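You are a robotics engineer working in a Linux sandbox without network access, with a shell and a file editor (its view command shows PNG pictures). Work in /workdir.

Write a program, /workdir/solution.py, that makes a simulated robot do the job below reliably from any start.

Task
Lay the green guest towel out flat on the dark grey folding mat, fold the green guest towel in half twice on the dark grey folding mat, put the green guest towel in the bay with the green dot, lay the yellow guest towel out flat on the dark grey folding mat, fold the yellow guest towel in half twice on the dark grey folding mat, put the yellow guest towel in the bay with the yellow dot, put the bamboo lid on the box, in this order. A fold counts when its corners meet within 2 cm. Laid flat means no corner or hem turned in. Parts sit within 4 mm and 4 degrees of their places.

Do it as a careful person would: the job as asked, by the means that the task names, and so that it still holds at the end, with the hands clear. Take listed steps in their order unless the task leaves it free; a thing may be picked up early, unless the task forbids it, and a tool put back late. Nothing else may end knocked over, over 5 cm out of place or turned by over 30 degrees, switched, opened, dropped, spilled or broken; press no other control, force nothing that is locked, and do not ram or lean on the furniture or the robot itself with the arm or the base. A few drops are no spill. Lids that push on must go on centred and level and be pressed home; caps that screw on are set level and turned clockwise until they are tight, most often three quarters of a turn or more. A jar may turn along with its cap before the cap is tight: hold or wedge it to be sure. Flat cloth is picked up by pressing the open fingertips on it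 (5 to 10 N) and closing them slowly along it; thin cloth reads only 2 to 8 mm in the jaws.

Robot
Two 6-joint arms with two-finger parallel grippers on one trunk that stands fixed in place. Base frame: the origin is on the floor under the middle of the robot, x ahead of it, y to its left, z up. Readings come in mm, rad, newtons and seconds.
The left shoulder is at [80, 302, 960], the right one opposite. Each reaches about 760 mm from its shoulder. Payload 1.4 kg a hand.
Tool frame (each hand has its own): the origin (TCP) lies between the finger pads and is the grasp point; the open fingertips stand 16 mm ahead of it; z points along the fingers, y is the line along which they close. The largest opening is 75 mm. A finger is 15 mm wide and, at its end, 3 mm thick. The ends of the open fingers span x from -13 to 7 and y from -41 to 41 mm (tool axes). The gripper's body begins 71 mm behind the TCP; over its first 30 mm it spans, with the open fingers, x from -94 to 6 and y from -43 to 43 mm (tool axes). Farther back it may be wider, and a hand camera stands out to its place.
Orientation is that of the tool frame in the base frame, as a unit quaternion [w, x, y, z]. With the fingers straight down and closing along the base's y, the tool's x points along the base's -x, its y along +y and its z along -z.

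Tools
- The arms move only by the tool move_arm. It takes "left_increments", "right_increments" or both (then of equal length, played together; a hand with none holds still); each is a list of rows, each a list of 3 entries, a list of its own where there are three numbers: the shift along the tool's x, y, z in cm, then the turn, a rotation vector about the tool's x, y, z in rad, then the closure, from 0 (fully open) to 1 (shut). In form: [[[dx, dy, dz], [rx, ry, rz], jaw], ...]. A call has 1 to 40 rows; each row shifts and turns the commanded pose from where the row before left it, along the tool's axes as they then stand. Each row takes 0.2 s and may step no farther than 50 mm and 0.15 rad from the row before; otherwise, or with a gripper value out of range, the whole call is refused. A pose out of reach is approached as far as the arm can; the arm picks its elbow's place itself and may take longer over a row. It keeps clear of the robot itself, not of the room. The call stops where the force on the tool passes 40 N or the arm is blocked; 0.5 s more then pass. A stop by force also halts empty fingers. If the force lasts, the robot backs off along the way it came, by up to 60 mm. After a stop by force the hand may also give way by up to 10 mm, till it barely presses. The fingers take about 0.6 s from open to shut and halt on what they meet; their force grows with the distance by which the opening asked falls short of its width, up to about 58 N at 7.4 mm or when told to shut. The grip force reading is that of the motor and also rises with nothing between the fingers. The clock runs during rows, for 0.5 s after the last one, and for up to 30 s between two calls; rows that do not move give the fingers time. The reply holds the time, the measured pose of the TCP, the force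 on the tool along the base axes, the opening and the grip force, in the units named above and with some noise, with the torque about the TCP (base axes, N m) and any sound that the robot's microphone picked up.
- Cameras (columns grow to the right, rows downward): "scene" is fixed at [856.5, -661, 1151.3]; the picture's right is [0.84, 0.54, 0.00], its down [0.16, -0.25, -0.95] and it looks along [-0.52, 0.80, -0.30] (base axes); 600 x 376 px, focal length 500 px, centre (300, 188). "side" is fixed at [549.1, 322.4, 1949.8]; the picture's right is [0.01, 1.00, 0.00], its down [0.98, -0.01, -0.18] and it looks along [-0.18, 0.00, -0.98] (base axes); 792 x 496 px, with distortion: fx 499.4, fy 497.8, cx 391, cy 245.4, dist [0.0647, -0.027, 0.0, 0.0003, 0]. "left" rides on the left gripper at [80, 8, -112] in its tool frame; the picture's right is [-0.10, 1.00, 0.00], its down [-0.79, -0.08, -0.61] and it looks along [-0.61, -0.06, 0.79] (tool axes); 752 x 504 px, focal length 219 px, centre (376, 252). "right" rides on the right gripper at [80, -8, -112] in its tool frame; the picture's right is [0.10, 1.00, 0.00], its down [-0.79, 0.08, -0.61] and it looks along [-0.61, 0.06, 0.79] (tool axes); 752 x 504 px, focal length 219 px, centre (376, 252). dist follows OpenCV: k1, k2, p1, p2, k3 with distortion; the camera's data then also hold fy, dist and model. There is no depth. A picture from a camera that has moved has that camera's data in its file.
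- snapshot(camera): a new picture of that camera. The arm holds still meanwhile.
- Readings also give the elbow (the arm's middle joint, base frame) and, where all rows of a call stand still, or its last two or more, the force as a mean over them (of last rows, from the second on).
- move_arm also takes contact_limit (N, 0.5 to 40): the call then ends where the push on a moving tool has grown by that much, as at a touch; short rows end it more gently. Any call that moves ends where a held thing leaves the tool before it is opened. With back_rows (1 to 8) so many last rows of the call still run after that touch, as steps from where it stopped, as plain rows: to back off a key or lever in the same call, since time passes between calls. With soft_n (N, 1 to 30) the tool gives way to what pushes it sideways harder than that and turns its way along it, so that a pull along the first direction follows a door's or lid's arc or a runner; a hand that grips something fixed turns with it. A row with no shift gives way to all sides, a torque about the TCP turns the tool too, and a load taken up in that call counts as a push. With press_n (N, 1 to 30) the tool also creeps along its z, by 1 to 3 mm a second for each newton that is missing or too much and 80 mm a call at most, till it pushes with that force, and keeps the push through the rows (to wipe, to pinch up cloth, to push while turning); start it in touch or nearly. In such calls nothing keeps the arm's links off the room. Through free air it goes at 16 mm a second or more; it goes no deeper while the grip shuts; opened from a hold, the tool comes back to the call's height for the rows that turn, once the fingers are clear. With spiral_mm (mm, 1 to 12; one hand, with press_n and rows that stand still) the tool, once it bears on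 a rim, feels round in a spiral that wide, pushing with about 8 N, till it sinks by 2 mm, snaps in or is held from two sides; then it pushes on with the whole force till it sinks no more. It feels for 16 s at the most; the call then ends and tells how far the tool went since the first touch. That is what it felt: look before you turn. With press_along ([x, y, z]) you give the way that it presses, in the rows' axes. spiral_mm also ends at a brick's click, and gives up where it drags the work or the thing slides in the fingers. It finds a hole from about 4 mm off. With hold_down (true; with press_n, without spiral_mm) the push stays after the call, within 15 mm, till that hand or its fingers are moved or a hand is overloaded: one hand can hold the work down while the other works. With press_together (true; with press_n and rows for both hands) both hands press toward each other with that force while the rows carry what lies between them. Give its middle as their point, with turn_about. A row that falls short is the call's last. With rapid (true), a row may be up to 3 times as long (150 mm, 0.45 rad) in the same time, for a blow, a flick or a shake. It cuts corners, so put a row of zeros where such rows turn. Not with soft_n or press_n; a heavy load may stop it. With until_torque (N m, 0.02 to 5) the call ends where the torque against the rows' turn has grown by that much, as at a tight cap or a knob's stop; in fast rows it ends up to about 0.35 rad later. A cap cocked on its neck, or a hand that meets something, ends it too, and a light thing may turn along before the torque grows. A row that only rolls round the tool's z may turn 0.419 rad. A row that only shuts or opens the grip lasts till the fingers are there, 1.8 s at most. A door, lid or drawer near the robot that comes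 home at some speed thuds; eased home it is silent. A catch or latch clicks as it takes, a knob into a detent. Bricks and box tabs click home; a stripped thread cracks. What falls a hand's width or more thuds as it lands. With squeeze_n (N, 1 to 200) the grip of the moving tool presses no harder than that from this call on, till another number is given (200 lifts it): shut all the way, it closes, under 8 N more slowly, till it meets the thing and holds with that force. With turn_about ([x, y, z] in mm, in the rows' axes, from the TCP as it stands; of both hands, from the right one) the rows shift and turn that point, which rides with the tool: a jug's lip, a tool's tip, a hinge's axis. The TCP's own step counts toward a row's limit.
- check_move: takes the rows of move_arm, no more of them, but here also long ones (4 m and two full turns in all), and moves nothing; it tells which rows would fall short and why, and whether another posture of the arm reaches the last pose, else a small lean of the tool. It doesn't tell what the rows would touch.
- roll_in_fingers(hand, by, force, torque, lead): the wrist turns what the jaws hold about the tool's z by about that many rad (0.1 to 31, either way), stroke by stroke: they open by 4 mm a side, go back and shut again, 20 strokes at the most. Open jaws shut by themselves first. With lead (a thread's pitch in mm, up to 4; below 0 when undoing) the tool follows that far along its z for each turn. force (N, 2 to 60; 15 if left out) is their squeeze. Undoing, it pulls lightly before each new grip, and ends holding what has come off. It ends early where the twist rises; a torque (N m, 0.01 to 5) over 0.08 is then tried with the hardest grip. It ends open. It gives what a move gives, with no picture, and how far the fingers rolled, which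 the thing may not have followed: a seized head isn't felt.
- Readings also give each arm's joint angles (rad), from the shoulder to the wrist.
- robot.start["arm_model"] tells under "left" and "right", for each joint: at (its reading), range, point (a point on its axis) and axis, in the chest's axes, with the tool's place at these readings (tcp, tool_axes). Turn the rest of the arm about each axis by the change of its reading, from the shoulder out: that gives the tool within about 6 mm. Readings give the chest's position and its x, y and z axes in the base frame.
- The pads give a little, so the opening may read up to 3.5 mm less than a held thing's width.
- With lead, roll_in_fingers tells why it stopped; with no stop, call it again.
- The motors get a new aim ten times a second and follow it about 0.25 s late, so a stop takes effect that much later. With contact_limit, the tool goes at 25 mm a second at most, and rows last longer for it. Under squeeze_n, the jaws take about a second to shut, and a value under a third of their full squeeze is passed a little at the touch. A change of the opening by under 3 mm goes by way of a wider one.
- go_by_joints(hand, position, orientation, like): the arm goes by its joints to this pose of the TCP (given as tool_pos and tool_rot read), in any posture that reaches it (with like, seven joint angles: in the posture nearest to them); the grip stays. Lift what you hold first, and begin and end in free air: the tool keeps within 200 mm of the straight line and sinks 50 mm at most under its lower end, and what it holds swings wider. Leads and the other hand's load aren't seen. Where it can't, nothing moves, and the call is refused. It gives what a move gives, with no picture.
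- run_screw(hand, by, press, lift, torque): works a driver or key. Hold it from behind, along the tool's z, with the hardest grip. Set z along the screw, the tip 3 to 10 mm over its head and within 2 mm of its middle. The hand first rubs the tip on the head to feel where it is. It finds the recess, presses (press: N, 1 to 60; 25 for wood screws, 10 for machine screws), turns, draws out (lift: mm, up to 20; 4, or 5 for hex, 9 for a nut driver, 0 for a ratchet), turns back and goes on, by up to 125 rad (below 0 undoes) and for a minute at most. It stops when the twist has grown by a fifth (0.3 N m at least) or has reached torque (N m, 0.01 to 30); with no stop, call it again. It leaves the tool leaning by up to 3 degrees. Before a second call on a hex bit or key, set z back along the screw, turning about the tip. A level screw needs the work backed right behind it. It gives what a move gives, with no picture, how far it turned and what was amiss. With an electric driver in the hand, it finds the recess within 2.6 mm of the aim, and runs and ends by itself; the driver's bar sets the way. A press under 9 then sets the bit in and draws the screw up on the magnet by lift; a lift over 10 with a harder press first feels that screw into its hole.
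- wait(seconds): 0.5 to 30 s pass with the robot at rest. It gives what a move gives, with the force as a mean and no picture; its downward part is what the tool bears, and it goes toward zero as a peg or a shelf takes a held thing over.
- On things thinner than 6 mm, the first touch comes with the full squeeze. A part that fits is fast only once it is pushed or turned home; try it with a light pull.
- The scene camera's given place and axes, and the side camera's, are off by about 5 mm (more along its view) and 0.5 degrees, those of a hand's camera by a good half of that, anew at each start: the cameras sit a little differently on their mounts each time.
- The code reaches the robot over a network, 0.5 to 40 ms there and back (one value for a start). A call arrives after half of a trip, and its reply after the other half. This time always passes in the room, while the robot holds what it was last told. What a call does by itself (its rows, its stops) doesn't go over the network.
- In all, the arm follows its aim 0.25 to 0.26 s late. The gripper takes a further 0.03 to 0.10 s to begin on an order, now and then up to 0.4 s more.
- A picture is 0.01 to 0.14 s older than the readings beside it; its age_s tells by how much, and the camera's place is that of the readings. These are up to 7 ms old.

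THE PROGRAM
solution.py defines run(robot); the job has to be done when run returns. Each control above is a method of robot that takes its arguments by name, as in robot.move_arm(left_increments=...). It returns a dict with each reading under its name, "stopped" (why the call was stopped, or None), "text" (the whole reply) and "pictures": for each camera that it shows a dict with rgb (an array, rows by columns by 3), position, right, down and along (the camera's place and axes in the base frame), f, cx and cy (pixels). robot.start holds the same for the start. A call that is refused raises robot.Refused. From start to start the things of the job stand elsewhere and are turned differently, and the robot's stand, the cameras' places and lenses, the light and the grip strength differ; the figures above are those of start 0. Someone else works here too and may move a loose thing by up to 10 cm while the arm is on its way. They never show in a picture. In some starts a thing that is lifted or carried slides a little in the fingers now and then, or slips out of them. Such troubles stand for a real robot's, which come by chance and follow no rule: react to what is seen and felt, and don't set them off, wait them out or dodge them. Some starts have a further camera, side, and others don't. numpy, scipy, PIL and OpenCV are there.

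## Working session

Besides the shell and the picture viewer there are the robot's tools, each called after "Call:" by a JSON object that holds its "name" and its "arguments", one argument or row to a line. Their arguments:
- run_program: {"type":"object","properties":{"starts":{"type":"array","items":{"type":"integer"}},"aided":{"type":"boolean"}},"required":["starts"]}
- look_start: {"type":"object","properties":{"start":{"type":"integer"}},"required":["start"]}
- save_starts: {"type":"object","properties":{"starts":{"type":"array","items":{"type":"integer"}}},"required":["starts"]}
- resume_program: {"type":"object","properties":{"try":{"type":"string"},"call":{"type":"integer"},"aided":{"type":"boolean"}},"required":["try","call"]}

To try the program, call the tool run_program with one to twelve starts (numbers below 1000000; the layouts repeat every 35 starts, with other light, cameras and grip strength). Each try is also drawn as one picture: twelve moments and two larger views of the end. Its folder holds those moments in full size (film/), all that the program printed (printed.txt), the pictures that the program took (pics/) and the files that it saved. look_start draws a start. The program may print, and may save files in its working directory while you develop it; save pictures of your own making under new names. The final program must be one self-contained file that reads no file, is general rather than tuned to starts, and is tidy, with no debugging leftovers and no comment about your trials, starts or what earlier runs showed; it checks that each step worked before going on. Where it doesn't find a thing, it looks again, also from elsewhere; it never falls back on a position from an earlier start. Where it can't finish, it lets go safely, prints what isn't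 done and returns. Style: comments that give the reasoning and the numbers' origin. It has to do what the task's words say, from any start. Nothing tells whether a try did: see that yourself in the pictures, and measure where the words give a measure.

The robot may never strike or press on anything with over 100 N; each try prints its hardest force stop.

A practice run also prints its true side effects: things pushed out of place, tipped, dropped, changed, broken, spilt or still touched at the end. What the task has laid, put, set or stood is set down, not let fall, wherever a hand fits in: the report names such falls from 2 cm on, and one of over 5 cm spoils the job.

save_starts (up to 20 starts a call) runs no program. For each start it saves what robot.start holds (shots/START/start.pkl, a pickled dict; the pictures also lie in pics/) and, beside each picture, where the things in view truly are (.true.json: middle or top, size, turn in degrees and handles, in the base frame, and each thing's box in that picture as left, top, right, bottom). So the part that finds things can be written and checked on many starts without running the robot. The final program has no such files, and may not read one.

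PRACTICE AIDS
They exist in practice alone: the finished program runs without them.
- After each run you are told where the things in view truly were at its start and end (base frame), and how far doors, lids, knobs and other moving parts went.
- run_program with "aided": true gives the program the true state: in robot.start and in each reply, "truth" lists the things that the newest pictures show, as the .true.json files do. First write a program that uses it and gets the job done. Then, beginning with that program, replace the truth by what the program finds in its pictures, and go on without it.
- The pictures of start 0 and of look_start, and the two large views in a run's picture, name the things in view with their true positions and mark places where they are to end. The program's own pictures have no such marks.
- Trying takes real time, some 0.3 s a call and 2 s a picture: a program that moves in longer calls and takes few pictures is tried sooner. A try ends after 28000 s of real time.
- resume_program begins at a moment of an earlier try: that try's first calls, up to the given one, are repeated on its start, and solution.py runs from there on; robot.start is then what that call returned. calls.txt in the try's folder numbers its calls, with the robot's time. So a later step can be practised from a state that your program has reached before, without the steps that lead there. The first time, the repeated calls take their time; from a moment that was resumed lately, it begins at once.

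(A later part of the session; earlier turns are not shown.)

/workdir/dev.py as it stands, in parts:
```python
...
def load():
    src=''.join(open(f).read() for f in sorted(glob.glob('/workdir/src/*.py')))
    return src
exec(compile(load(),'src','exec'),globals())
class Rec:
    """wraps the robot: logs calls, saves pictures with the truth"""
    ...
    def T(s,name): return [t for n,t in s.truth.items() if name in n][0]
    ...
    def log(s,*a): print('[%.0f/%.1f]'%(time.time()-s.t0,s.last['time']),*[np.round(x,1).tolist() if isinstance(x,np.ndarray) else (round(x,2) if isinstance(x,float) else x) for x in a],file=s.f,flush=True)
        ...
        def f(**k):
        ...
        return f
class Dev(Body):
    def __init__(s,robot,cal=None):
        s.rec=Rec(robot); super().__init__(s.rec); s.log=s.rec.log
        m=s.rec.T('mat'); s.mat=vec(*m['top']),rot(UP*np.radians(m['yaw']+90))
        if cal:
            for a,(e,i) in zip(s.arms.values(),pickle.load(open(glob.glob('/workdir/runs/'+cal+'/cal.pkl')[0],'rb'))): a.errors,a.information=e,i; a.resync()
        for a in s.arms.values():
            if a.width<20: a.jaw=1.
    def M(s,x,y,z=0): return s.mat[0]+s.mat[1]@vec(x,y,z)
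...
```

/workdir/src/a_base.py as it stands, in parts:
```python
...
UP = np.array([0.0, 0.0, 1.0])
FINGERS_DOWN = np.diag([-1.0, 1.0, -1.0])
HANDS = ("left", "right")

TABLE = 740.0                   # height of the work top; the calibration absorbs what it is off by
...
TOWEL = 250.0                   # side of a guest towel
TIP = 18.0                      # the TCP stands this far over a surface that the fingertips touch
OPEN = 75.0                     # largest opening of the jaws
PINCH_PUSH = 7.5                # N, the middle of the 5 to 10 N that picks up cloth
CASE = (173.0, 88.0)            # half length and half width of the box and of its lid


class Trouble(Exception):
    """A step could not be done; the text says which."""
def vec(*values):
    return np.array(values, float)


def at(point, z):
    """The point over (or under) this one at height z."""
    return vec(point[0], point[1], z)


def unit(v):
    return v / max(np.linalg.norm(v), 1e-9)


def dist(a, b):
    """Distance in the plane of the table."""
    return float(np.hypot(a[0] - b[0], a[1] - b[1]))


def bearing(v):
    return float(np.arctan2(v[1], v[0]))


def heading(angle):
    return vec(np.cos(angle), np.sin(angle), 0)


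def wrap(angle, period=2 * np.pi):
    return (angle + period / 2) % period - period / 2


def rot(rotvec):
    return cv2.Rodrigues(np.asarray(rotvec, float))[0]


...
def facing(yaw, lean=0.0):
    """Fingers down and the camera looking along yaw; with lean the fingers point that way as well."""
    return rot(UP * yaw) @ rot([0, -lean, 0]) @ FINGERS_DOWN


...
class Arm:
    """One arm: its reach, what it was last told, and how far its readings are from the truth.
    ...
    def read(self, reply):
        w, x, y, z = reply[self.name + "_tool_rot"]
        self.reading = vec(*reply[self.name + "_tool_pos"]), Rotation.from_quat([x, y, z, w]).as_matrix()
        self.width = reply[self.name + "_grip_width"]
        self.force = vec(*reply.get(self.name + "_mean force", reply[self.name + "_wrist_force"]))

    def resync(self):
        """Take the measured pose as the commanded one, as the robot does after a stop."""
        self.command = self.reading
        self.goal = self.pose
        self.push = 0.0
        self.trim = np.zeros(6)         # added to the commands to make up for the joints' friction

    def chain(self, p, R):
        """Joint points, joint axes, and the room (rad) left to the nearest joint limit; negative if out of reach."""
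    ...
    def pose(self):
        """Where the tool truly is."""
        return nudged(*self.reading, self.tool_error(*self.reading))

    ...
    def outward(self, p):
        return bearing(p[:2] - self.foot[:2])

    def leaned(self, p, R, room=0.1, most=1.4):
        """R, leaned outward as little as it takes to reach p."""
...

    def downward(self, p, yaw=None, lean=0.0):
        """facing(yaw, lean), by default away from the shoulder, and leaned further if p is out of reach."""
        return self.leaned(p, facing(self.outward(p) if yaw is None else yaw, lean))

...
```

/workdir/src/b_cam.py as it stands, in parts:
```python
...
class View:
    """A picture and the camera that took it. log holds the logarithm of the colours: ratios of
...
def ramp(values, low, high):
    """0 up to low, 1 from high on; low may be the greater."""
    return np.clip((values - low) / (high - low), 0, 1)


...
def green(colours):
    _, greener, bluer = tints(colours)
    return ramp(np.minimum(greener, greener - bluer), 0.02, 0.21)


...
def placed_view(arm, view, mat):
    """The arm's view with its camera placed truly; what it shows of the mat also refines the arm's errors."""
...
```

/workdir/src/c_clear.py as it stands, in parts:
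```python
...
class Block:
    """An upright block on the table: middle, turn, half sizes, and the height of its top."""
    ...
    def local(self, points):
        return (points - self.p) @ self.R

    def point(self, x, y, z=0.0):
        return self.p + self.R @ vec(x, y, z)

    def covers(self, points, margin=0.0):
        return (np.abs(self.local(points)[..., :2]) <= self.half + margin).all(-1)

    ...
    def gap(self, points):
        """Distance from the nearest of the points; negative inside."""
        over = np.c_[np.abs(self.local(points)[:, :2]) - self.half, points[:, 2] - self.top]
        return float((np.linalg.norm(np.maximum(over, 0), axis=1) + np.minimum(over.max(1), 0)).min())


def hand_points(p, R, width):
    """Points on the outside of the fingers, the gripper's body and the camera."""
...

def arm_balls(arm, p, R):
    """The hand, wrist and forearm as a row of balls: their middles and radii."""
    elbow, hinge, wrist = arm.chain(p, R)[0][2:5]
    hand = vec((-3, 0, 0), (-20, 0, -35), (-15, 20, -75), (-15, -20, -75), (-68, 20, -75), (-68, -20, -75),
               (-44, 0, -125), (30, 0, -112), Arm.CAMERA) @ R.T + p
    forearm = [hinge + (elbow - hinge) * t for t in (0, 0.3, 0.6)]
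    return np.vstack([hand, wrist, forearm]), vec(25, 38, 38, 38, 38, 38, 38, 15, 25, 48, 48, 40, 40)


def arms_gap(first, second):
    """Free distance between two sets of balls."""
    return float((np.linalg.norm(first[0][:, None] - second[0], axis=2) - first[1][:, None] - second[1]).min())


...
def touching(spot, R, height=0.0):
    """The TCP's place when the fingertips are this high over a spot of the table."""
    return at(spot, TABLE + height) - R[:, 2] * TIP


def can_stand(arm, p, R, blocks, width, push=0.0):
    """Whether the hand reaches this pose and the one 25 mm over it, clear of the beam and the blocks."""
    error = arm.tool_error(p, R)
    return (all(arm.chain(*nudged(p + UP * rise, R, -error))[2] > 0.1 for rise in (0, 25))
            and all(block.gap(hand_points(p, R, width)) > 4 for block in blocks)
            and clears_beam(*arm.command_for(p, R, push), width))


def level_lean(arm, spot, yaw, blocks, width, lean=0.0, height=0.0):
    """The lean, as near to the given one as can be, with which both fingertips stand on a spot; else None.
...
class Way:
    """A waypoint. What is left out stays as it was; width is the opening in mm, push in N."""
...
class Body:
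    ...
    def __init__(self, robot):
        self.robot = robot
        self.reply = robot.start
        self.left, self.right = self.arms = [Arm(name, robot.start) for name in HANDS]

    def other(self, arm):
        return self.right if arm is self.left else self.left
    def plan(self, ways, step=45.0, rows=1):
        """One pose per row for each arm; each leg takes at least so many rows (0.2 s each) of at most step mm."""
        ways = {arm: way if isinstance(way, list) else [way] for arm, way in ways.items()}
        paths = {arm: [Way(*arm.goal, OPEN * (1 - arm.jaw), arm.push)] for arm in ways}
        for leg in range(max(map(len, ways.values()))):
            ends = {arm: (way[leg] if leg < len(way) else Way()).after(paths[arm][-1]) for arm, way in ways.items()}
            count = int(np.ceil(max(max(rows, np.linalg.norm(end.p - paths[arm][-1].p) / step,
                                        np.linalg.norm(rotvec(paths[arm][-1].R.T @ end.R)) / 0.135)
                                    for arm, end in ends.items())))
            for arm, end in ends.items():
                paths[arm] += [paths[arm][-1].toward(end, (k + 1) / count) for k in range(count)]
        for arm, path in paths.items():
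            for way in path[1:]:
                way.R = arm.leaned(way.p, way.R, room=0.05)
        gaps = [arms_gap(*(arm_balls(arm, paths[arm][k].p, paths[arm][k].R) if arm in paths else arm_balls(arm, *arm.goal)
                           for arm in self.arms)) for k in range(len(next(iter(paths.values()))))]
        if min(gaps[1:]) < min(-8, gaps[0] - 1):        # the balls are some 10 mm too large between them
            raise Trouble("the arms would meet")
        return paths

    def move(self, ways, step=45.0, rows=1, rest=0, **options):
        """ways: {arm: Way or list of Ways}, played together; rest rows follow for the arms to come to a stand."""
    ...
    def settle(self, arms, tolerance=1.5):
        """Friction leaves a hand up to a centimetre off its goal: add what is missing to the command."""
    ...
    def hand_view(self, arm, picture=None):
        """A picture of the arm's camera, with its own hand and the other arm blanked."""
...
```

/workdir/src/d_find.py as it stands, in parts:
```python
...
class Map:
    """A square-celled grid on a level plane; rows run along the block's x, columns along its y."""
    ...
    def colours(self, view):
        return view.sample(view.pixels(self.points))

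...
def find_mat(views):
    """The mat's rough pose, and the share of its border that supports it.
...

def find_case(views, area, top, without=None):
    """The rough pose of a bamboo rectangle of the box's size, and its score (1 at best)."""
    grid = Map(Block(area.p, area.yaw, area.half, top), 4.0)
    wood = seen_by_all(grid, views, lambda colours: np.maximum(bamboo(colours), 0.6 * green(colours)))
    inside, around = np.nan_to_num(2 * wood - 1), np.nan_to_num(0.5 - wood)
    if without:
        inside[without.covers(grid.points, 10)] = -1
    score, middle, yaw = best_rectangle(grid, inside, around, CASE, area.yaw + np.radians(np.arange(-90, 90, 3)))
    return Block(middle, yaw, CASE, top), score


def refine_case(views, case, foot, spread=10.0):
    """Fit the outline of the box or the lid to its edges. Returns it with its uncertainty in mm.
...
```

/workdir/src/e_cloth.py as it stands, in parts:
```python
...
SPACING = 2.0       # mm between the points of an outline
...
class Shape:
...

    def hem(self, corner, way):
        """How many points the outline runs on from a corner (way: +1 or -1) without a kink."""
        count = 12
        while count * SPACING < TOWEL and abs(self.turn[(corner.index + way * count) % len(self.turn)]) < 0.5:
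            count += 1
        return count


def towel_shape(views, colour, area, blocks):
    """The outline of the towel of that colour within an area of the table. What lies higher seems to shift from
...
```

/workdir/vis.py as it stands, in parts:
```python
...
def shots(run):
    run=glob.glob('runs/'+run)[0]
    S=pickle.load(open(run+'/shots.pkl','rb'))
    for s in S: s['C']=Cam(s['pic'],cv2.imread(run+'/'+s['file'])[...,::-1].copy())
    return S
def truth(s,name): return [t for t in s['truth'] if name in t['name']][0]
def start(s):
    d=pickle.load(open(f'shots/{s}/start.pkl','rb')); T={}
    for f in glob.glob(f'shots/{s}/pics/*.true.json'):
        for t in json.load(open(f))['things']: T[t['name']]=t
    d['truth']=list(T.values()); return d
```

```bash
cd /workdir; python - <<'EOF'
s=open('src/c_clear.py').read()
s=s.replace('''        self.left, self.right = self.arms = [Arm(name, robot.start) for name in HANDS]
''','''        self.left, self.right = self.arms = [Arm(name, robot.start) for name in HANDS]
        self.blocks = []
''')
s=s.replace('''                way.R = arm.leaned(way.p, way.R, room=0.05)
''','''                way.R = arm.leaned(way.p, way.R, room=0.05)
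            gaps = [min([camera_height(way.p, way.R)] + [block.gap(hand_points(way.p, way.R, way.width))
                                                         for block in self.blocks]) for way in path]
            if min(gaps[1:]) < min(0, gaps[0] - 1):
                raise Trouble(f"the {arm.name} hand would hit something")
''')
s=s.replace('''def arm_balls(''','''def camera_height(p, R):
    """Over the table; the camera's housing reaches some 20 mm round its middle."""
    return (p + R @ Arm.CAMERA)[2] - 20 - TABLE


def arm_balls(''')
open('src/c_clear.py','w').write(s)
s=open('src/a_base.py').read()
s=s.replace('''    def downward(self''','''    def nearer(self, p, lean):
        """p, drawn toward the shoulder until the hand reaches it with no more than this lean."""
        R = facing(self.outward(p), lean)
        while self.chain(p, R)[2] < 0.15 and dist(p, self.foot) > 300:
            p = p - 10 * heading(self.outward(p))
        return p

    def downward(self''')
open('src/a_base.py','w').write(s)
s=open('src/e_cloth.py').read()
s=s.replace('''    def hem(self''','''    def square(self):
        """The four corners, anticlockwise, if the towel lies open with none turned in; else None."""
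        corners = sorted(sorted(self.corners, key=lambda corner: -corner.odds)[:4], key=lambda corner: corner.index)
        if len(corners) < 4 or not self.whole or any(abs(c.angle - np.pi / 2) > 0.5 or c.blunt > 7 for c in corners):
            return None
        tips = np.array([corner.tip for corner in corners])
        sides = np.linalg.norm(tips - np.roll(tips, 1, 0), axis=1)
        spanned = np.cross(tips[2] - tips[0], tips[3] - tips[1])[2] / 2
        return tips if sides.min() > 0.75 * TOWEL and sides.max() < 1.08 * TOWEL and abs(self.area / spanned - 1) < 0.08 else None

    def hem(self''')
open('src/e_cloth.py','w').write(s)
EOF
cat > src/f_look.py <<'EOF'


# ---------------------------------------------------------------------------------------------
# Looking round
# ---------------------------------------------------------------------------------------------

class Watcher(Body):
    """Knows where the mat, the box, the lid and the towels are."""

    def __init__(self, robot):
        super().__init__(robot)
        self.mat = self.work = self.box = self.lid = None
        self.places = {}

    def look(self, arm):
        return placed_view(arm, self.hand_view(arm), self.mat)

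    def get_bearings(self):
        """Find the mat, calibrate both arms on it, and find the box, the lid and the towels."""
        views = [self.hand_view(self.arms[HANDS.index(name)], picture) if name in HANDS else View(picture)
                 for name, picture in self.robot.start["pictures"].items()]
        for x, y, yaw in ((280, 200, -0.2), (280, 320, 0.5), (330, 130, -0.6)):
            self.move({arm: Way(p := vec(x, y * arm.side, 1020), arm.downward(p, yaw * arm.side, 0.3), OPEN)
                       for arm in self.arms}, rest=1)
            views += [self.hand_view(arm) for arm in self.arms]
            self.mat, support = find_mat(views)
            if support > 0.3:
                break
        else:
            raise Trouble("the mat was not found")
        self.work = self.choose_work()
        views = self.survey(self.work.p)
        # Unlike postures let the errors of the single joints be told apart.
        for x, y, z, yaw, lean in ((-70, 130, 150, -1.3, 0.1), (30, 120, 190, -0.7, 0.5), (40, 160, 150, 0.3, 0.45),
                                   (-110, 230, 260, 0.3, 0.15)):
            self.move({arm: Way(p := arm.nearer(self.work.point(x, y * arm.side, z), 0.6),
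                                arm.downward(p, self.work.yaw + yaw * arm.side, lean)) for arm in self.arms}, rest=1)
            views += [self.look(arm) for arm in self.arms]
        self.find_box_and_lid(views)
        self.work = self.choose_work()
        self.places = {colour: towel_shape(views[:2], colour, self.around_mat(), self.blocks).middle for colour in COLOURS}

    def around_mat(self):
        return Block(self.mat.p, self.mat.yaw, self.mat.half + (110, 90), TABLE)

    def choose_work(self):
        """The square of the mat where each hand best reaches its side of a towel, with room left for the other towel."""
        def cost(square):
            reach = max(dist(square.point(x, 100 * arm.side), arm.foot) for arm in self.arms for x in (-100, 100))
            near = square.corners()[:, 0].min()
            tight = sum(max(0, 60 - block.gap(square.corners())) for block in self.blocks)
            return reach + 2 * max(0, 295 - near) + tight + 2 * max(0, 45 - self.mat.local(square.p)[1]) * (reach < 600)

        return min((Block(self.mat.point(x, y), self.mat.yaw + turn, (TOWEL / 2, TOWEL / 2), TABLE)
                    for x in range(-40, 41, 10) for y in range(-105, 106, 15) for turn in (0, -np.pi / 2, np.pi / 2)), key=cost)

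    def find_box_and_lid(self, views):
        """Both are bamboo rectangles of one size; the box is the one with a green dot on its floor."""
        area = Block(self.mat.p, self.mat.yaw, self.mat.half + (200, 400), TABLE)
        first = find_case(views, area, TABLE + 35, [self.mat])[0]
        cases = [first, find_case(views, area, TABLE + 35, [self.mat, first])[0]]
        cases.sort(key=lambda case: -max(green_dots(views, case)))
        self.set_box(views, cases[0], 20)
        self.set_lid(views, cases[1], 15)

    def set_box(self, views, guess, spread):
        box, doubt = refine_case(views, Block(guess.p, guess.yaw, CASE, BOX_TOP), TABLE, spread)
        dots = green_dots(views, box)
        if max(dots) < 0.3:
            raise Trouble("the box with its dots was not found")
        self.box = Block(box.p, box.yaw + np.pi * (dots[1] > dots[0]), CASE, BOX_TOP)        # green lies toward -x
        self.blocks = [block for block in (self.box, self.lid) if block]
        return doubt

    def set_lid(self, views, guess, spread):
        self.lid, doubt = refine_case(views, Block(guess.p, guess.yaw, CASE, LID_TOP), LID_TOP - 6, spread)
        self.blocks = [self.box, self.lid]
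        return doubt

    def survey(self, target, turn=0.0):
        """A picture by each hand from 420 mm up, which shows 190 mm round the target short of the fingers."""
        ways = {}
        for arm in self.arms:
            yaw = self.work.yaw + turn - 0.2 * arm.side
            p = at(target, 1045) - 92 * heading(yaw) + 110 * arm.side * heading(self.work.yaw + np.pi / 2)
            p = arm.nearer(vec(max(p[0], 270), p[1], p[2]), 0.45)
            ways[arm] = Way(p, arm.downward(p, yaw, 0.3), OPEN, 0)
        self.travel(ways)
        return [self.look(arm) for arm in self.arms]

    def travel(self, ways):
        """Go to these poses through free air: at once if the arms pass each other, else one makes way first."""
        rest = {arm: Way(p := vec(270, 340 * arm.side, 1000), arm.downward(p, 0, 0.2)) for arm in self.arms}
        high = {arm: Way(at(arm.goal[0], max(arm.goal[0][2], 880))) for arm in self.arms}
        routes = [{arm: [ways.get(arm, Way())] for arm in self.arms}]
        routes += [{arm: [high[arm], ways.get(arm, Way())] for arm in self.arms}]
        routes += [{arm: [high[arm], Way(), ways.get(arm, Way()), Way()], self.other(arm):
                    [high[self.other(arm)], rest[self.other(arm)], Way(), ways.get(self.other(arm), Way())]} for arm in self.arms]
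        for route in routes:
            try:
                self.plan(route)
            except Trouble:
                continue
            return self.move(route, rest=1)
        raise Trouble("no free way for the arms")

    def towel(self, colour):
        """The towel's outline. If part of it is hidden, it is looked at from elsewhere as well."""
        views, shape = [], None
        for turn, fallback in ((0, self.places[colour]), (0.35, self.mat.point(0, 130)), (-0.35, self.mat.point(0, -130))):
            views += self.survey(shape.middle if shape else fallback, turn)
            try:
                shape = towel_shape(views, colour, self.around_mat(), self.blocks)
            except Trouble:
                continue
            self.places[colour] = shape.middle
            if shape.whole or turn:
                return shape
        raise Trouble(f"the {colour} towel was not found")
EOF
cat > src/g_flat.py <<'EOF'


# ---------------------------------------------------------------------------------------------
# Laying a towel flat
# ---------------------------------------------------------------------------------------------

PINCH_WIDTH = 55.0      # less does not raise a pleat that the pads can take


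class Grip:
    """A place to pinch a towel: at a corner, or on a hem."""

    def __init__(self, spot, inward, corner):
        self.spot, self.inward, self.corner = spot, inward, corner

    @classmethod
    def at_corner(cls, corner):
        """So far in that both open fingertips are on the cloth."""
        depth = np.clip(33 / np.tan(corner.angle / 2), 28, 55)
        return cls(corner.tip + depth * corner.inward, corner.inward, True)

    @classmethod
    def on_hem(cls, shape, index):
        inward = np.cross(UP, unit(shape.at(index + 6) - shape.at(index - 6)))
        return cls(shape.at(index) + 28 * inward, inward, False)


def grip_choices(shape):
    """Ways to take the towel up, each with the odds that it helps.

    Hung from two neighbouring corners a towel falls open. Hung from a corner and a point of its hem it
    shows two such corners when laid down, and hung from anywhere its lowest point is a corner.
    """
    choices = []
    count = len(shape.outline)
    for corner in shape.corners:
        grip = Grip.at_corner(corner)
        choices.append((0.06 * corner.odds + 0.002, [grip]))
        for other in shape.corners:
            run = (other.index - corner.index) % count * SPACING
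            if other is not corner and run < count * SPACING / 2 and 120 < dist(corner.tip, other.tip) < 1.1 * TOWEL:
                neighbours = 0.15 + 0.85 * np.exp(-((run - TOWEL) / (25 if run > TOWEL else 55)) ** 2)
                choices.append((corner.odds * other.odds * neighbours, [grip, Grip.at_corner(other)]))
        for way in (-1, 1):
            run = min(shape.hem(corner, way), 100) - 6
            if run * SPACING > 90:
                choices.append((0.3 * corner.odds * ramp(run * SPACING, 30, 170), [grip, Grip.on_hem(shape, corner.index + way * run)]))
    return choices


class Spreader(Watcher):
    """Pinches towels, hangs them from one hand or two, and lays them down."""

    def stances(self, arm, grip, leans=(0.15,)):
        """The ways in which a hand can stand on a grip: cost, yaw and orientation. A corner is best pinched across."""
        found = []
        for yaw in bearing(grip.inward) + np.arange(-6, 6) * np.pi / 6:
            if abs(wrap(yaw - arm.outward(grip.spot))) < 2:
                for lean in {level_lean(arm, grip.spot, yaw, self.blocks, PINCH_WIDTH, lean) for lean in leans} - {None}:
                    askew = abs(wrap(yaw - bearing(grip.inward), np.pi)) * grip.corner
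                    found.append((0.6 * askew + 0.5 * abs(lean - 0.15), yaw, facing(yaw, lean)))
        return found

    def pinch(self, stands, width=PINCH_WIDTH, exact=False, height=0.0):
        """stands: {arm: (spot, R)}. Press the open fingertips on the cloth, close them along it and lift a little."""
        def over(rise, **rest):
            return {arm: Way(touching(spot, R, height + rise), R, **rest) for arm, (spot, R) in stands.items()}

        ways = over(90, width=width)
        for arm in self.arms:
            if arm not in stands:
                ways[arm] = Way(p := vec(270, 360 * arm.side, 1000), arm.downward(p, 0, 0.2))
        self.travel(ways)
        self.move(over(16 if exact else 25), step=30)
        self.settle(stands, 1.0 if exact else 4.0)
        self.move(over(0, push=PINCH_PUSH), rows=3)
        self.move(over(-0.3, width=0), rows=6, rest=2)
        self.move(over(12, push=0), rows=2)
        self.check_hold(stands)

    def check_hold(self, arms):
        if any(arm.width < 1.5 for arm in arms):
            raise Trouble("the towel is not in the fingers")

    def release(self, arms, width=45.0):
        """Open, and draw the fingers back along themselves, then up."""
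        self.move({arm: Way(width=width) for arm in arms}, rest=1)
        self.move({arm: [Way(p := arm.goal[0] - 35 * arm.goal[1][:, 2]), Way(p + 50 * UP)] for arm in arms}, step=30)

    def let_go(self):
        """After a mishap: lower what is still held onto the mat, open, and rise."""
        holding = [arm for arm in self.arms if arm.jaw > 0.9 and arm.width > 1.5]
        for ways in ({arm: Way(at(arm.goal[0], min(arm.goal[0][2], TABLE + 45)), push=0) for arm in holding},
                     {arm: Way(width=PINCH_WIDTH, push=0) for arm in self.arms},
                     {arm: Way(at(arm.goal[0], max(arm.goal[0][2], 870))) for arm in self.arms}):
            try:
                if ways:
                    self.move(ways, step=30, rest=1)
            except Trouble:
                continue

    def pair(self, middle, yaw, apart, turns, roll=0.0):
        """Both hands with their fingertips to the left and right of middle, in a frame that faces along yaw.

        turns are the hands' yaws in that frame; roll leans them ahead. They lean apart as far as they need to.
        """
        frame = rot(UP * yaw)
        for tilt in np.arange(0.1, 0.85, 0.1):
            ways = {}
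            for arm in self.arms:
                tips = middle + frame[:, 1] * arm.side * apart / 2
                R = frame @ rot([0, -roll, 0]) @ rot([-arm.side * tilt, 0, 0]) @ facing(turns[arm])
                R = arm.leaned(tips - TIP * R[:, 2], R)
                ways[arm] = Way(tips - TIP * R[:, 2], R)
            if arms_gap(*(arm_balls(arm, way.p, way.R) for arm, way in ways.items())) > 8:
                return ways
        raise Trouble("the hands would be too close")

    def move_pair(self, poses, **options):
        self.move({arm: [ways[arm] for ways in poses] for arm in self.arms}, **options)

    def plan_pair(self, grips):
        """The best way for both hands to take two grips so that the towel will hang untwisted; None if there is none."""
        best = np.inf, None
        for taken in (dict(zip(self.arms, grips)), dict(zip(self.arms, grips[::-1]))):
            yaw = bearing(taken[self.left].spot - taken[self.right].spot) - np.pi / 2
            swing = wrap(self.work.yaw - yaw)
            if abs(swing) > 2.1:
                continue
            # The towel keeps its face up, so it will lie on that side of the hands on which it lies now.
            side = np.sign(sum(grip.inward for grip in grips) @ heading(yaw)) or 1
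            options = {}
            for arm, grip in taken.items():
                inward = bearing(vec(side, -arm.side * grip.corner))
                options[arm] = []
                for cost, hand_yaw, R in self.stances(arm, grip, (0.15, 0.65)):
                    ahead = arm.outward(self.work.point(0, 100 * arm.side)) - self.work.yaw
                    wanted = wrap(hand_yaw - bearing(grip.inward) + inward - ahead)
                    turn = np.clip(wanted, -1.45, 1.45)
                    options[arm].append((cost + abs(wanted - turn), R, ahead + turn, hand_yaw - yaw,
                                         arm_balls(arm, touching(grip.spot, R), R)))
            for left in options[self.left]:
                for right in options[self.right]:
                    cost = left[0] + right[0] + 0.3 * abs(swing)
                    if cost < best[0] and arms_gap(left[4], right[4]) > 8:
                        best = cost, (taken, dict(zip(self.arms, (left, right))), yaw, side)
        return best[1]

    def hang_from_two(self, taken, chosen, yaw, side):
        """Pinch, lift, draw the towel taut between the hands and lay it over the work square."""
        self.pinch({arm: (taken[arm].spot, chosen[arm][1]) for arm in self.arms})
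        self.move({arm: Way(arm.goal[0] + 70 * UP) for arm in self.arms})
        tips = [arm.goal[0] + TIP * arm.goal[1][:, 2] for arm in self.arms]
        middle, apart = np.mean(tips, 0), min(dist(*tips), 175)
        # What hangs below the fingers: a side less the pinch from two corners, else up to most of the diagonal.
        length = 205 if all(grip.corner for grip in taken.values()) else 260
        top = self.work.point(-20, 0, length + 45)
        swing = wrap(self.work.yaw - yaw)
        turns = {arm: chosen[arm][2] for arm in self.arms}
        steps = np.linspace(0, 1, 3 + int(abs(swing) / 0.35))[1:]
        self.move_pair([self.pair(at(middle + (top - middle) * t, middle[2] + (top - middle)[2] * min(1, 1.6 * t)),
                                  yaw + swing * t, apart,
                                  {arm: turns[arm] + (1 - t) * wrap(chosen[arm][3] - turns[arm]) for arm in self.arms})
                        for t in steps], step=35)
        # The arms are soft: they stay behind their command once the cloth is taut.
        for apart in np.arange(apart + 20, 330, 20):
            self.move(self.pair(top, self.work.yaw, apart, turns), rest=1)
            self.check_hold(self.arms)
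            reached = dist(*(arm.pose[0] + TIP * arm.pose[1][:, 2] for arm in self.arms))
            if reached < apart - 22:
                break
        self.note("taut", reached, apart)
        way = -side * heading(self.work.yaw)
        end = self.work.p + way * (length / 2 - 5)
        self.move_pair([self.pair(p, self.work.yaw, reached + 8, turns) for p in laying_path(end, way, length)], step=30)
        self.check_hold(self.arms)
        self.release(self.arms)
        return self.work.p

    def hang_from_one(self, grip, target=None):
        """Pinch, lift and lay the towel out toward the shoulder, so that a corner trails; or heap it at target."""
        options = [(cost + dist(grip.spot, arm.foot) / 200 + 0.3 * abs(wrap(yaw - arm.outward(grip.spot))), arm, R)
                   for arm in self.arms for cost, yaw, R in self.stances(arm, grip)]
        if not options:
            return None
        _, arm, R = min(options, key=lambda option: option[0])
        self.pinch({arm: (grip.spot, R)})
        length = 320
        if target is None:
            way = -heading(self.work.yaw - arm.side * 0.9)
            path = laying_path(self.work.p + 140 * way, way, length, slide=15)
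        else:
            way = -heading(self.work.yaw)
            path = [at(target - way * x, TABLE + z) for x, z in ((100, length + 25), (60, 250), (-40, 120), (-90, 25))]
        path = [arm.nearer(p + TIP * UP, 1.1) for p in [at(grip.spot, TABLE + 200)] + path]
        self.move({arm: [Way(p, arm.downward(p)) for p in path]}, step=35)
        self.check_hold([arm])
        self.release([arm])
        return self.work.p if target is None else target

    def spread(self, colour, shape, luck):
        """One round of taking the towel up and laying it down. luck varies the choice, lest a bad one repeat."""
        for odds, grips in sorted(((odds * luck(), grips) for odds, grips in grip_choices(shape)), key=lambda c: -c[0]):
            self.note("choice", odds, [(g.spot, g.corner) for g in grips])
            if len(grips) == 1:
                place = self.hang_from_one(grips[0])
            else:
                plan = self.plan_pair(grips)
                place = plan and self.hang_from_two(*plan)
            if place is not None:
                self.places[colour] = place
                return
        raise Trouble(f"no hand reaches the {colour} towel")

    def drag(self, spot, shift, push=3.0):
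        """Press a shut hand on the cloth and slide it along."""
        options = [(dist(spot, arm.foot) / 200 + abs(turn) + abs(lean), arm, facing(yaw, lean))
                   for arm in self.arms for turn in np.arange(-1.5, 1.6, 0.5) for yaw in [arm.outward(spot) + turn]
                   for lean in [level_lean(arm, spot + shift, yaw, self.blocks, 0)]
                   if lean is not None and can_stand(arm, touching(spot, facing(yaw, lean)), facing(yaw, lean), self.blocks, 0, push)]
        if not options:
            raise Trouble("no hand reaches a corner")
        _, arm, R = min(options, key=lambda option: option[0])
        other = self.other(arm)
        self.travel({arm: Way(touching(spot, R, 70), R, 0), other: Way(p := vec(270, 360 * other.side, 1000), other.downward(p, 0, 0.2))})
        self.move({arm: Way(touching(spot, R, 20))}, step=30)
        self.settle([arm], 3.0)
        self.move({arm: Way(touching(spot, R), push=push)}, rows=3)
        # The hand trails its command by about a centimetre while it rubs.
        self.move({arm: Way(touching(spot + shift + 10 * unit(shift), R))}, step=12, rest=1)
        self.move({arm: [Way(arm.goal[0] - 10 * unit(shift), push=0), Way(touching(spot + shift, R, 70))]}, step=30)

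    def make_room(self, colour):
        """Move that towel aside if it lies in or near the work square."""
        shape = self.towel(colour)
        if not self.work.covers(shape.outline, 30).any():
            return
        side = -np.sign(self.mat.local(self.work.p)[1])
        target = self.mat.point(-20, side * 195)
        for corner in sorted(shape.corners, key=lambda corner: -corner.odds):
            if self.hang_from_one(Grip.at_corner(corner), target) is not None:
                self.places[colour] = target
                return

    def lay_flat(self, colour):
        """Returns the corners of the flat towel."""
        random = np.random.default_rng(0)
        drags = 0
        for attempt in range(self.rounds):
            try:
                shape = self.towel(colour)
                tips = shape.square()
                self.note("shape", colour, shape, tips)
                if tips is not None and drags < 4 and self.mat.covers(tips, 25).all():
                    # Slack shows as two corners being too near each other.
                    spans = tips[:, None] - tips
                    lengths = np.linalg.norm(spans, axis=2)
                    short = np.maximum(TOWEL * np.sqrt([np.roll((0, 1, 2, 1), k) for k in range(4)]) - lengths, 0)
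                    if short.max() < 7 and self.mat.covers(tips).all():
                        return tips
                    if short.max() >= 7:
                        pulls = (spans * (short / np.maximum(lengths, 1))[..., None]).sum(1)
                        k = np.linalg.norm(pulls, axis=1).argmax()
                        self.drag(tips[k] + 24 * unit(shape.middle - tips[k]), unit(pulls[k]) * (short[k].max() + 6))
                        drags += 1
                        continue
                drags = 0
                self.spread(colour, shape, lambda: random.lognormal(0, 0.08 * attempt))
            except Trouble as trouble:
                self.note("trouble", str(trouble))
                self.let_go()
        raise Trouble(f"the {colour} towel does not lie flat")


def laying_path(end, way, length, slide=45.0):
    """Fingertip places that lay down a cloth hanging by length: it meets the table on the move, so that its
    lower edge trails, and slides a little at the last, which draws out what has curled under."""
    steps = ((-20, length + 25), (0, length), (0.3 * length, 0.76 * length), (0.65 * length, 0.46 * length),
             (0.95 * length, 0.2 * length), (length + slide / 2, 22), (length + slide, 12))
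    return [at(end + way * (x - length - slide), TABLE + z) for x, z in steps]
EOF
python - <<'EOF'
s=open('/workdir/src/d_find.py').read()
s=s.replace('def find_case(views, area, top, without=None):','def find_case(views, area, top, without=()):')
s=s.replace('''    if without:
        inside[without.covers(grid.points, 10)] = -1
''','''    for block in without:
        inside[block.covers(grid.points, -20)] = -1
''')
s+='''

def green_dots(views, case):
    """How much of a green dot shows in the middle of either half of a case, from -x to +x."""
    dots = []
    for x in (-BAY, BAY):
        grid = Map(Block(case.point(x, 0), case.yaw, (45, 45), BOX_FLOOR), 3.0)
        dots.append(max(np.nansum(green(grid.colours(view))) * 9 / (np.pi * 25 ** 2) for view in views))
    return dots
'''
open('/workdir/src/d_find.py','w').write(s)
s=open('/workdir/src/a_base.py').read()
s=s.replace('''of the box and of its lid
''','''of the box and of its lid
BAY = 85.0                      # from the middle of the box to that of a bay
BOX_FLOOR, BOX_TOP, LID_TOP = TABLE + 6, TABLE + 55, TABLE + 18
''').replace('HANDS = ("left", "right")','HANDS = ("left", "right")\nCOLOURS = ("green", "yellow")')
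open('/workdir/src/a_base.py','w').write(s)
s=open('/workdir/dev.py').read()
s=s[:s.index('class Dev(Body)')]
s=s.replace("exec(compile(load(),'src','exec'),globals())","import linecache; _s=load(); linecache.cache['src']=(len(_s),None,_s.splitlines(True),'src'); exec(compile(_s,'src','exec'),globals())")
s+='''TOP=[c for c in (globals().get(n) for n in('Job','Packer','Folder','Spreader')) if c][0]
def startno(): return int(os.getcwd().split('start')[-1].split('_')[0])
def runno(): return int(os.getcwd().split('/')[-1][:3])
class Dev(TOP):
    rounds=14
    def __init__(s,robot,state=None):
        s.rec=Rec(robot); s.rec.quiet=True; super().__init__(s.rec); s.log=s.rec.log; s.states={}; s.nshape=0; s.viewids=[]
        if state:
            run,call=state; S=pickle.load(open(glob.glob('/workdir/runs/%s/states.pkl'%run)[0],'rb')); d=S[max(k for k in S if k<=call)]
            s.rec.calls=call; s.rec.truth={**d['truth'],**s.rec.truth}
            for a,(e,i) in zip(s.arms,d['arms']): a.errors,a.information=e,i; a.resync(); a.jaw=1. if a.width<20 else a.jaw
            for k in('mat','work','box','lid'): setattr(s,k,Block(*d[k]))
            s.places=d['places']; s.blocks=[s.box,s.lid]
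    def save(s):
        if s.lid:
            s.states[s.rec.calls]=dict(arms=[(a.errors,a.information) for a in s.arms],places=dict(s.places),truth=dict(s.rec.truth),**{k:(b.p,b.yaw,b.half,b.top) for k in('mat','work','box','lid') for b in [getattr(s,k)]})
            pickle.dump(s.states,open('states.pkl','wb'))
    def look(s,arm):
        v=super().look(arm); s.rec.shots[-1]['fit']=(v.p,v.R,v.fits); pickle.dump(s.rec.shots,open('shots.pkl','wb')); s.viewids.append(s.rec.n); s.save(); return v
    def towel(s,c):
        s.viewids=[]; return super().towel(c)
    def own(s,p):
        """truth -> the program's frame"""
        m=s.rec.T('folding mat'); return (np.array(p,float)-m['top'])@rot(UP*np.radians(m['yaw']+90))@s.mat.R.T+s.mat.p
    def tc(s,c): return s.own(s.rec.corners(c))
    def aided(s): return bool(s.rec.truth)
    def report(s):
        if not s.aided(): return
        m=s.rec.T('folding mat'); out=['mat',s.mat.p[:2]-m['top'][:2],np.degrees(s.mat.yaw)-m['yaw']-90,'work',s.mat.local(s.work.p)[:2],round(np.degrees(s.work.yaw-s.mat.yaw))]
        for n,b in(('towel box',s.box),('lid',s.lid)):
            t=s.rec.T(n); out+=[n,(b.p-s.own(t['centre']))[:2],wrap(np.degrees(b.yaw-s.mat.yaw)-t['yaw']+m['yaw'],180)]
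        s.log(*out,'fits',[x['fit'][2] for x in s.rec.shots if 'fit' in x])
    def note(s,kind,*a):
        if kind=='shape':
            c,sh,tips=a; s.nshape+=1; s.colour=c; t=s.rec.T(c+' guest') if s.aided() else None
            C=s.tc(c) if t else np.zeros((0,3)); s.C=C
            s.log('SHAPE',s.nshape,'#%d'%s.rec.calls,c,'area %.2f'%(sh.area/62500),'whole' if sh.whole else 'PART',*(['open',t['lies_open'],'top',int(t['top_z'])] if t else []),*(['sides',np.linalg.norm(tips-np.roll(tips,1,0),axis=1).astype(int),'diag',int(dist(tips[0],tips[2])),int(dist(tips[1],tips[3]))] if tips is not None else []))
            s.rec.f.flush(); s.shapes=getattr(s,'shapes',[])+[dict(n=s.nshape,colour=c,views=list(s.viewids),C=C,call=s.rec.calls,grips=[],truth=t)]; pickle.dump(s.shapes,open('shapes.pkl','wb'))
        elif kind=='choice':
            s.shapes[-1]['grips']=a[1]; s.shapes[-1].setdefault('tried',[]).append(a); pickle.dump(s.shapes,open('shapes.pkl','wb'))
            s.log('   choice',float(a[0]),*[('c' if k else 'h')+('%d:%d'%(d.argmin(),d.min()) if len(d) else '') for p,k in a[1] for d in [np.linalg.norm((s.C-p)[:,:2],axis=1)]])
        else: s.log('  ',kind,*a)
    def pinch(s,stands,*a,**k):
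        try: super().pinch(stands,*a,**k)
        finally: s.log('   pinch',*[(x.name[0],x.width,s.reply[x.name+'_grip_force']) for x in stands])
    def rel(s,n,c='green',tag=''):
        if not s.aided(): return
        C=s.tc(c); e=np.cross(UP,n); D=C-C.mean(0); t=s.rec.T(c+' guest')
        s.log('  ',tag,'n',np.round(D@n).astype(int),'e',np.round(D@e).astype(int),'z',C[:,2].astype(int)-740,'xy',round(max(dist(a,b) for a in C for b in C)),'3d',round(max(np.linalg.norm(a-b) for a in C for b in C)),t['lies_open'],int(t['top_z']))
'''
open('/workdir/dev.py','w').write(s)
EOF
cat > solution.py <<'EOF'
import sys,re; sys.path.insert(0,'/workdir')
from dev import *
def run(robot):
    d=Dev(robot); d.rounds=5
    d.get_bearings(); d.report()
    try:
        d.make_room('yellow')
    except Trouble as t: d.log('room',t); d.let_go()
    try:
        d.lay_flat('green'); d.log('FLAT')
    except Trouble as t: d.log(t); sh=d.towel('green'); d.note('shape','green',sh,sh.square())
EOF
python -c "import dev"
```

```text
(no output)
```

```bash
cd /workdir; cat > mock.py <<'EOF'
from dev import *
import vis
class Mock:
    """follows commands exactly; no pictures"""
    class Refused(Exception): pass
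    def __init__(s,n):
        s.start=vis.start(n); s.r={k:v for k,v in s.start.items() if k not in('pictures',)}; s.r.update(stopped=None,text=''); s.t=0; s.hold=4.0
    def move_arm(s,**k):
        for h in HANDS:
            rows=k.get(h+'_increments')
            if not rows: continue
            w,x,y,z=s.r[h+'_tool_rot']; R=Rotation.from_quat([x,y,z,w]).as_matrix(); p=vec(*s.r[h+'_tool_pos'])
            for d,t,j in rows: p=p+R@vec(*d)*10; R=R@rot(t)
            x,y,z,w=Rotation.from_matrix(R).as_quat(); s.r[h+'_tool_rot']=[w,x,y,z]; s.r[h+'_tool_pos']=p.tolist(); s.r[h+'_grip_width']=max(75*(1-j),s.hold); n=len(rows)
        s.r['time']+=n*.2+.5
        return dict(s.r)
def job(n):
    m=Mock(n); j=TOP(m); j.note=lambda *a:None
    T=lambda n: vis.truth(m.start,n)
    j.mat=Block(T('folding mat')['top'],np.radians(T('folding mat')['yaw']+90),MAT,TABLE)
    j.box=Block(T('towel box')['centre'],np.radians(T('towel box')['yaw']+90),CASE,BOX_TOP); j.lid=Block(T('lid')['centre'],np.radians(T('lid')['yaw']+90),CASE,LID_TOP); j.blocks=[j.box,j.lid]
    j.work=j.choose_work(); j.look=lambda a:None
    return j
EOF
cat > t2.py <<'EOF'
from mock import *
import collections
rng=np.random.default_rng(1)
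for n in (2,4,17,24,8,0):
    j=job(n); res=collections.Counter(); t0=time.time()
    print(n,j.mat.p[:2],'work',j.mat.local(j.work.p)[:2].round(),round(np.degrees(j.work.yaw)),end=' ')
    for k in range(8):
        try:
            j.survey(j.work.p)
            yaw=rng.uniform(-np.pi,np.pi); c=j.work.p+vec(*rng.normal(0,15,2),0); F=rot(UP*yaw)
            if k%4==3: r=j.hang_from_one(Grip(c+F@vec(140,0,0),-F[:,0],True)); res['one ok' if r is not None else 'one none']+=1; continue
            G=[Grip(c+F@vec(102,102,0),F@unit(vec(-1,-1,0)),True),Grip(c+F@vec(102,-102,0),F@unit(vec(-1,1,0)),True) if k%2==0 else Grip(c+F@vec(97,-10,0),-F[:,0],False)]
            plan=j.plan_pair(G)
            if not plan: res['noplan%d'%(k%2)]+=1; continue
            import dev
            old=dev.np.arange
            j.hang_from_two.__func__.__globals__['STRETCH']=1
            j.hang_from_two(*plan); res['ok%d'%(k%2)]+=1
        except Trouble as t:
            import traceback; res[str(t)[:32]+'@'+[f.line[:28] for f in traceback.extract_tb(t.__traceback__) if f.name.startswith(('hang','survey'))][-1]]+=1; j.let_go()
    print(dict(res),round(time.time()-t0),round(j.robot.r['time']))
EOF
sed -i 's/for apart in np.arange(apart + 20, 330, 20):/for apart in np.arange(apart + 20, STRETCH_MOST, 20):/; s/^PINCH_WIDTH = 55.0 .*/&\nSTRETCH_MOST = 330.0    # the diagonal, less the two pinches/' src/g_flat.py; sed -i "s/\['STRETCH'\]=1/['STRETCH_MOST']=(200 if k%2==0 else 135)/" t2.py; python t2.py
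```

```text
2 [415.   5.] work [10. 45.] 0 {'ok0': 4, 'ok1': 2, 'one ok': 2} 5 172
4 [465. -95.] work [-40.  90.] 0 {'ok0': 4, 'ok1': 2, 'one ok': 2} 4 167
17 [415. -45.] work [10. 45.] 0 {'ok0': 4, 'ok1': 2, 'one ok': 2} 5 169
24 [ 465. -145.] work [-40.  90.] 0 {'ok0': 4, 'ok1': 2, 'one ok': 2} 4 170
8 [415. -45.] work [10. 45.] 0 {'ok0': 4, 'ok1': 2, 'one ok': 2} 4 174
0 [431. 368.] work [ -40. -105.] -45 {'ok0': 2, 'noplan1': 2, 'one ok': 2, 'noplan0': 2} 2 92
```

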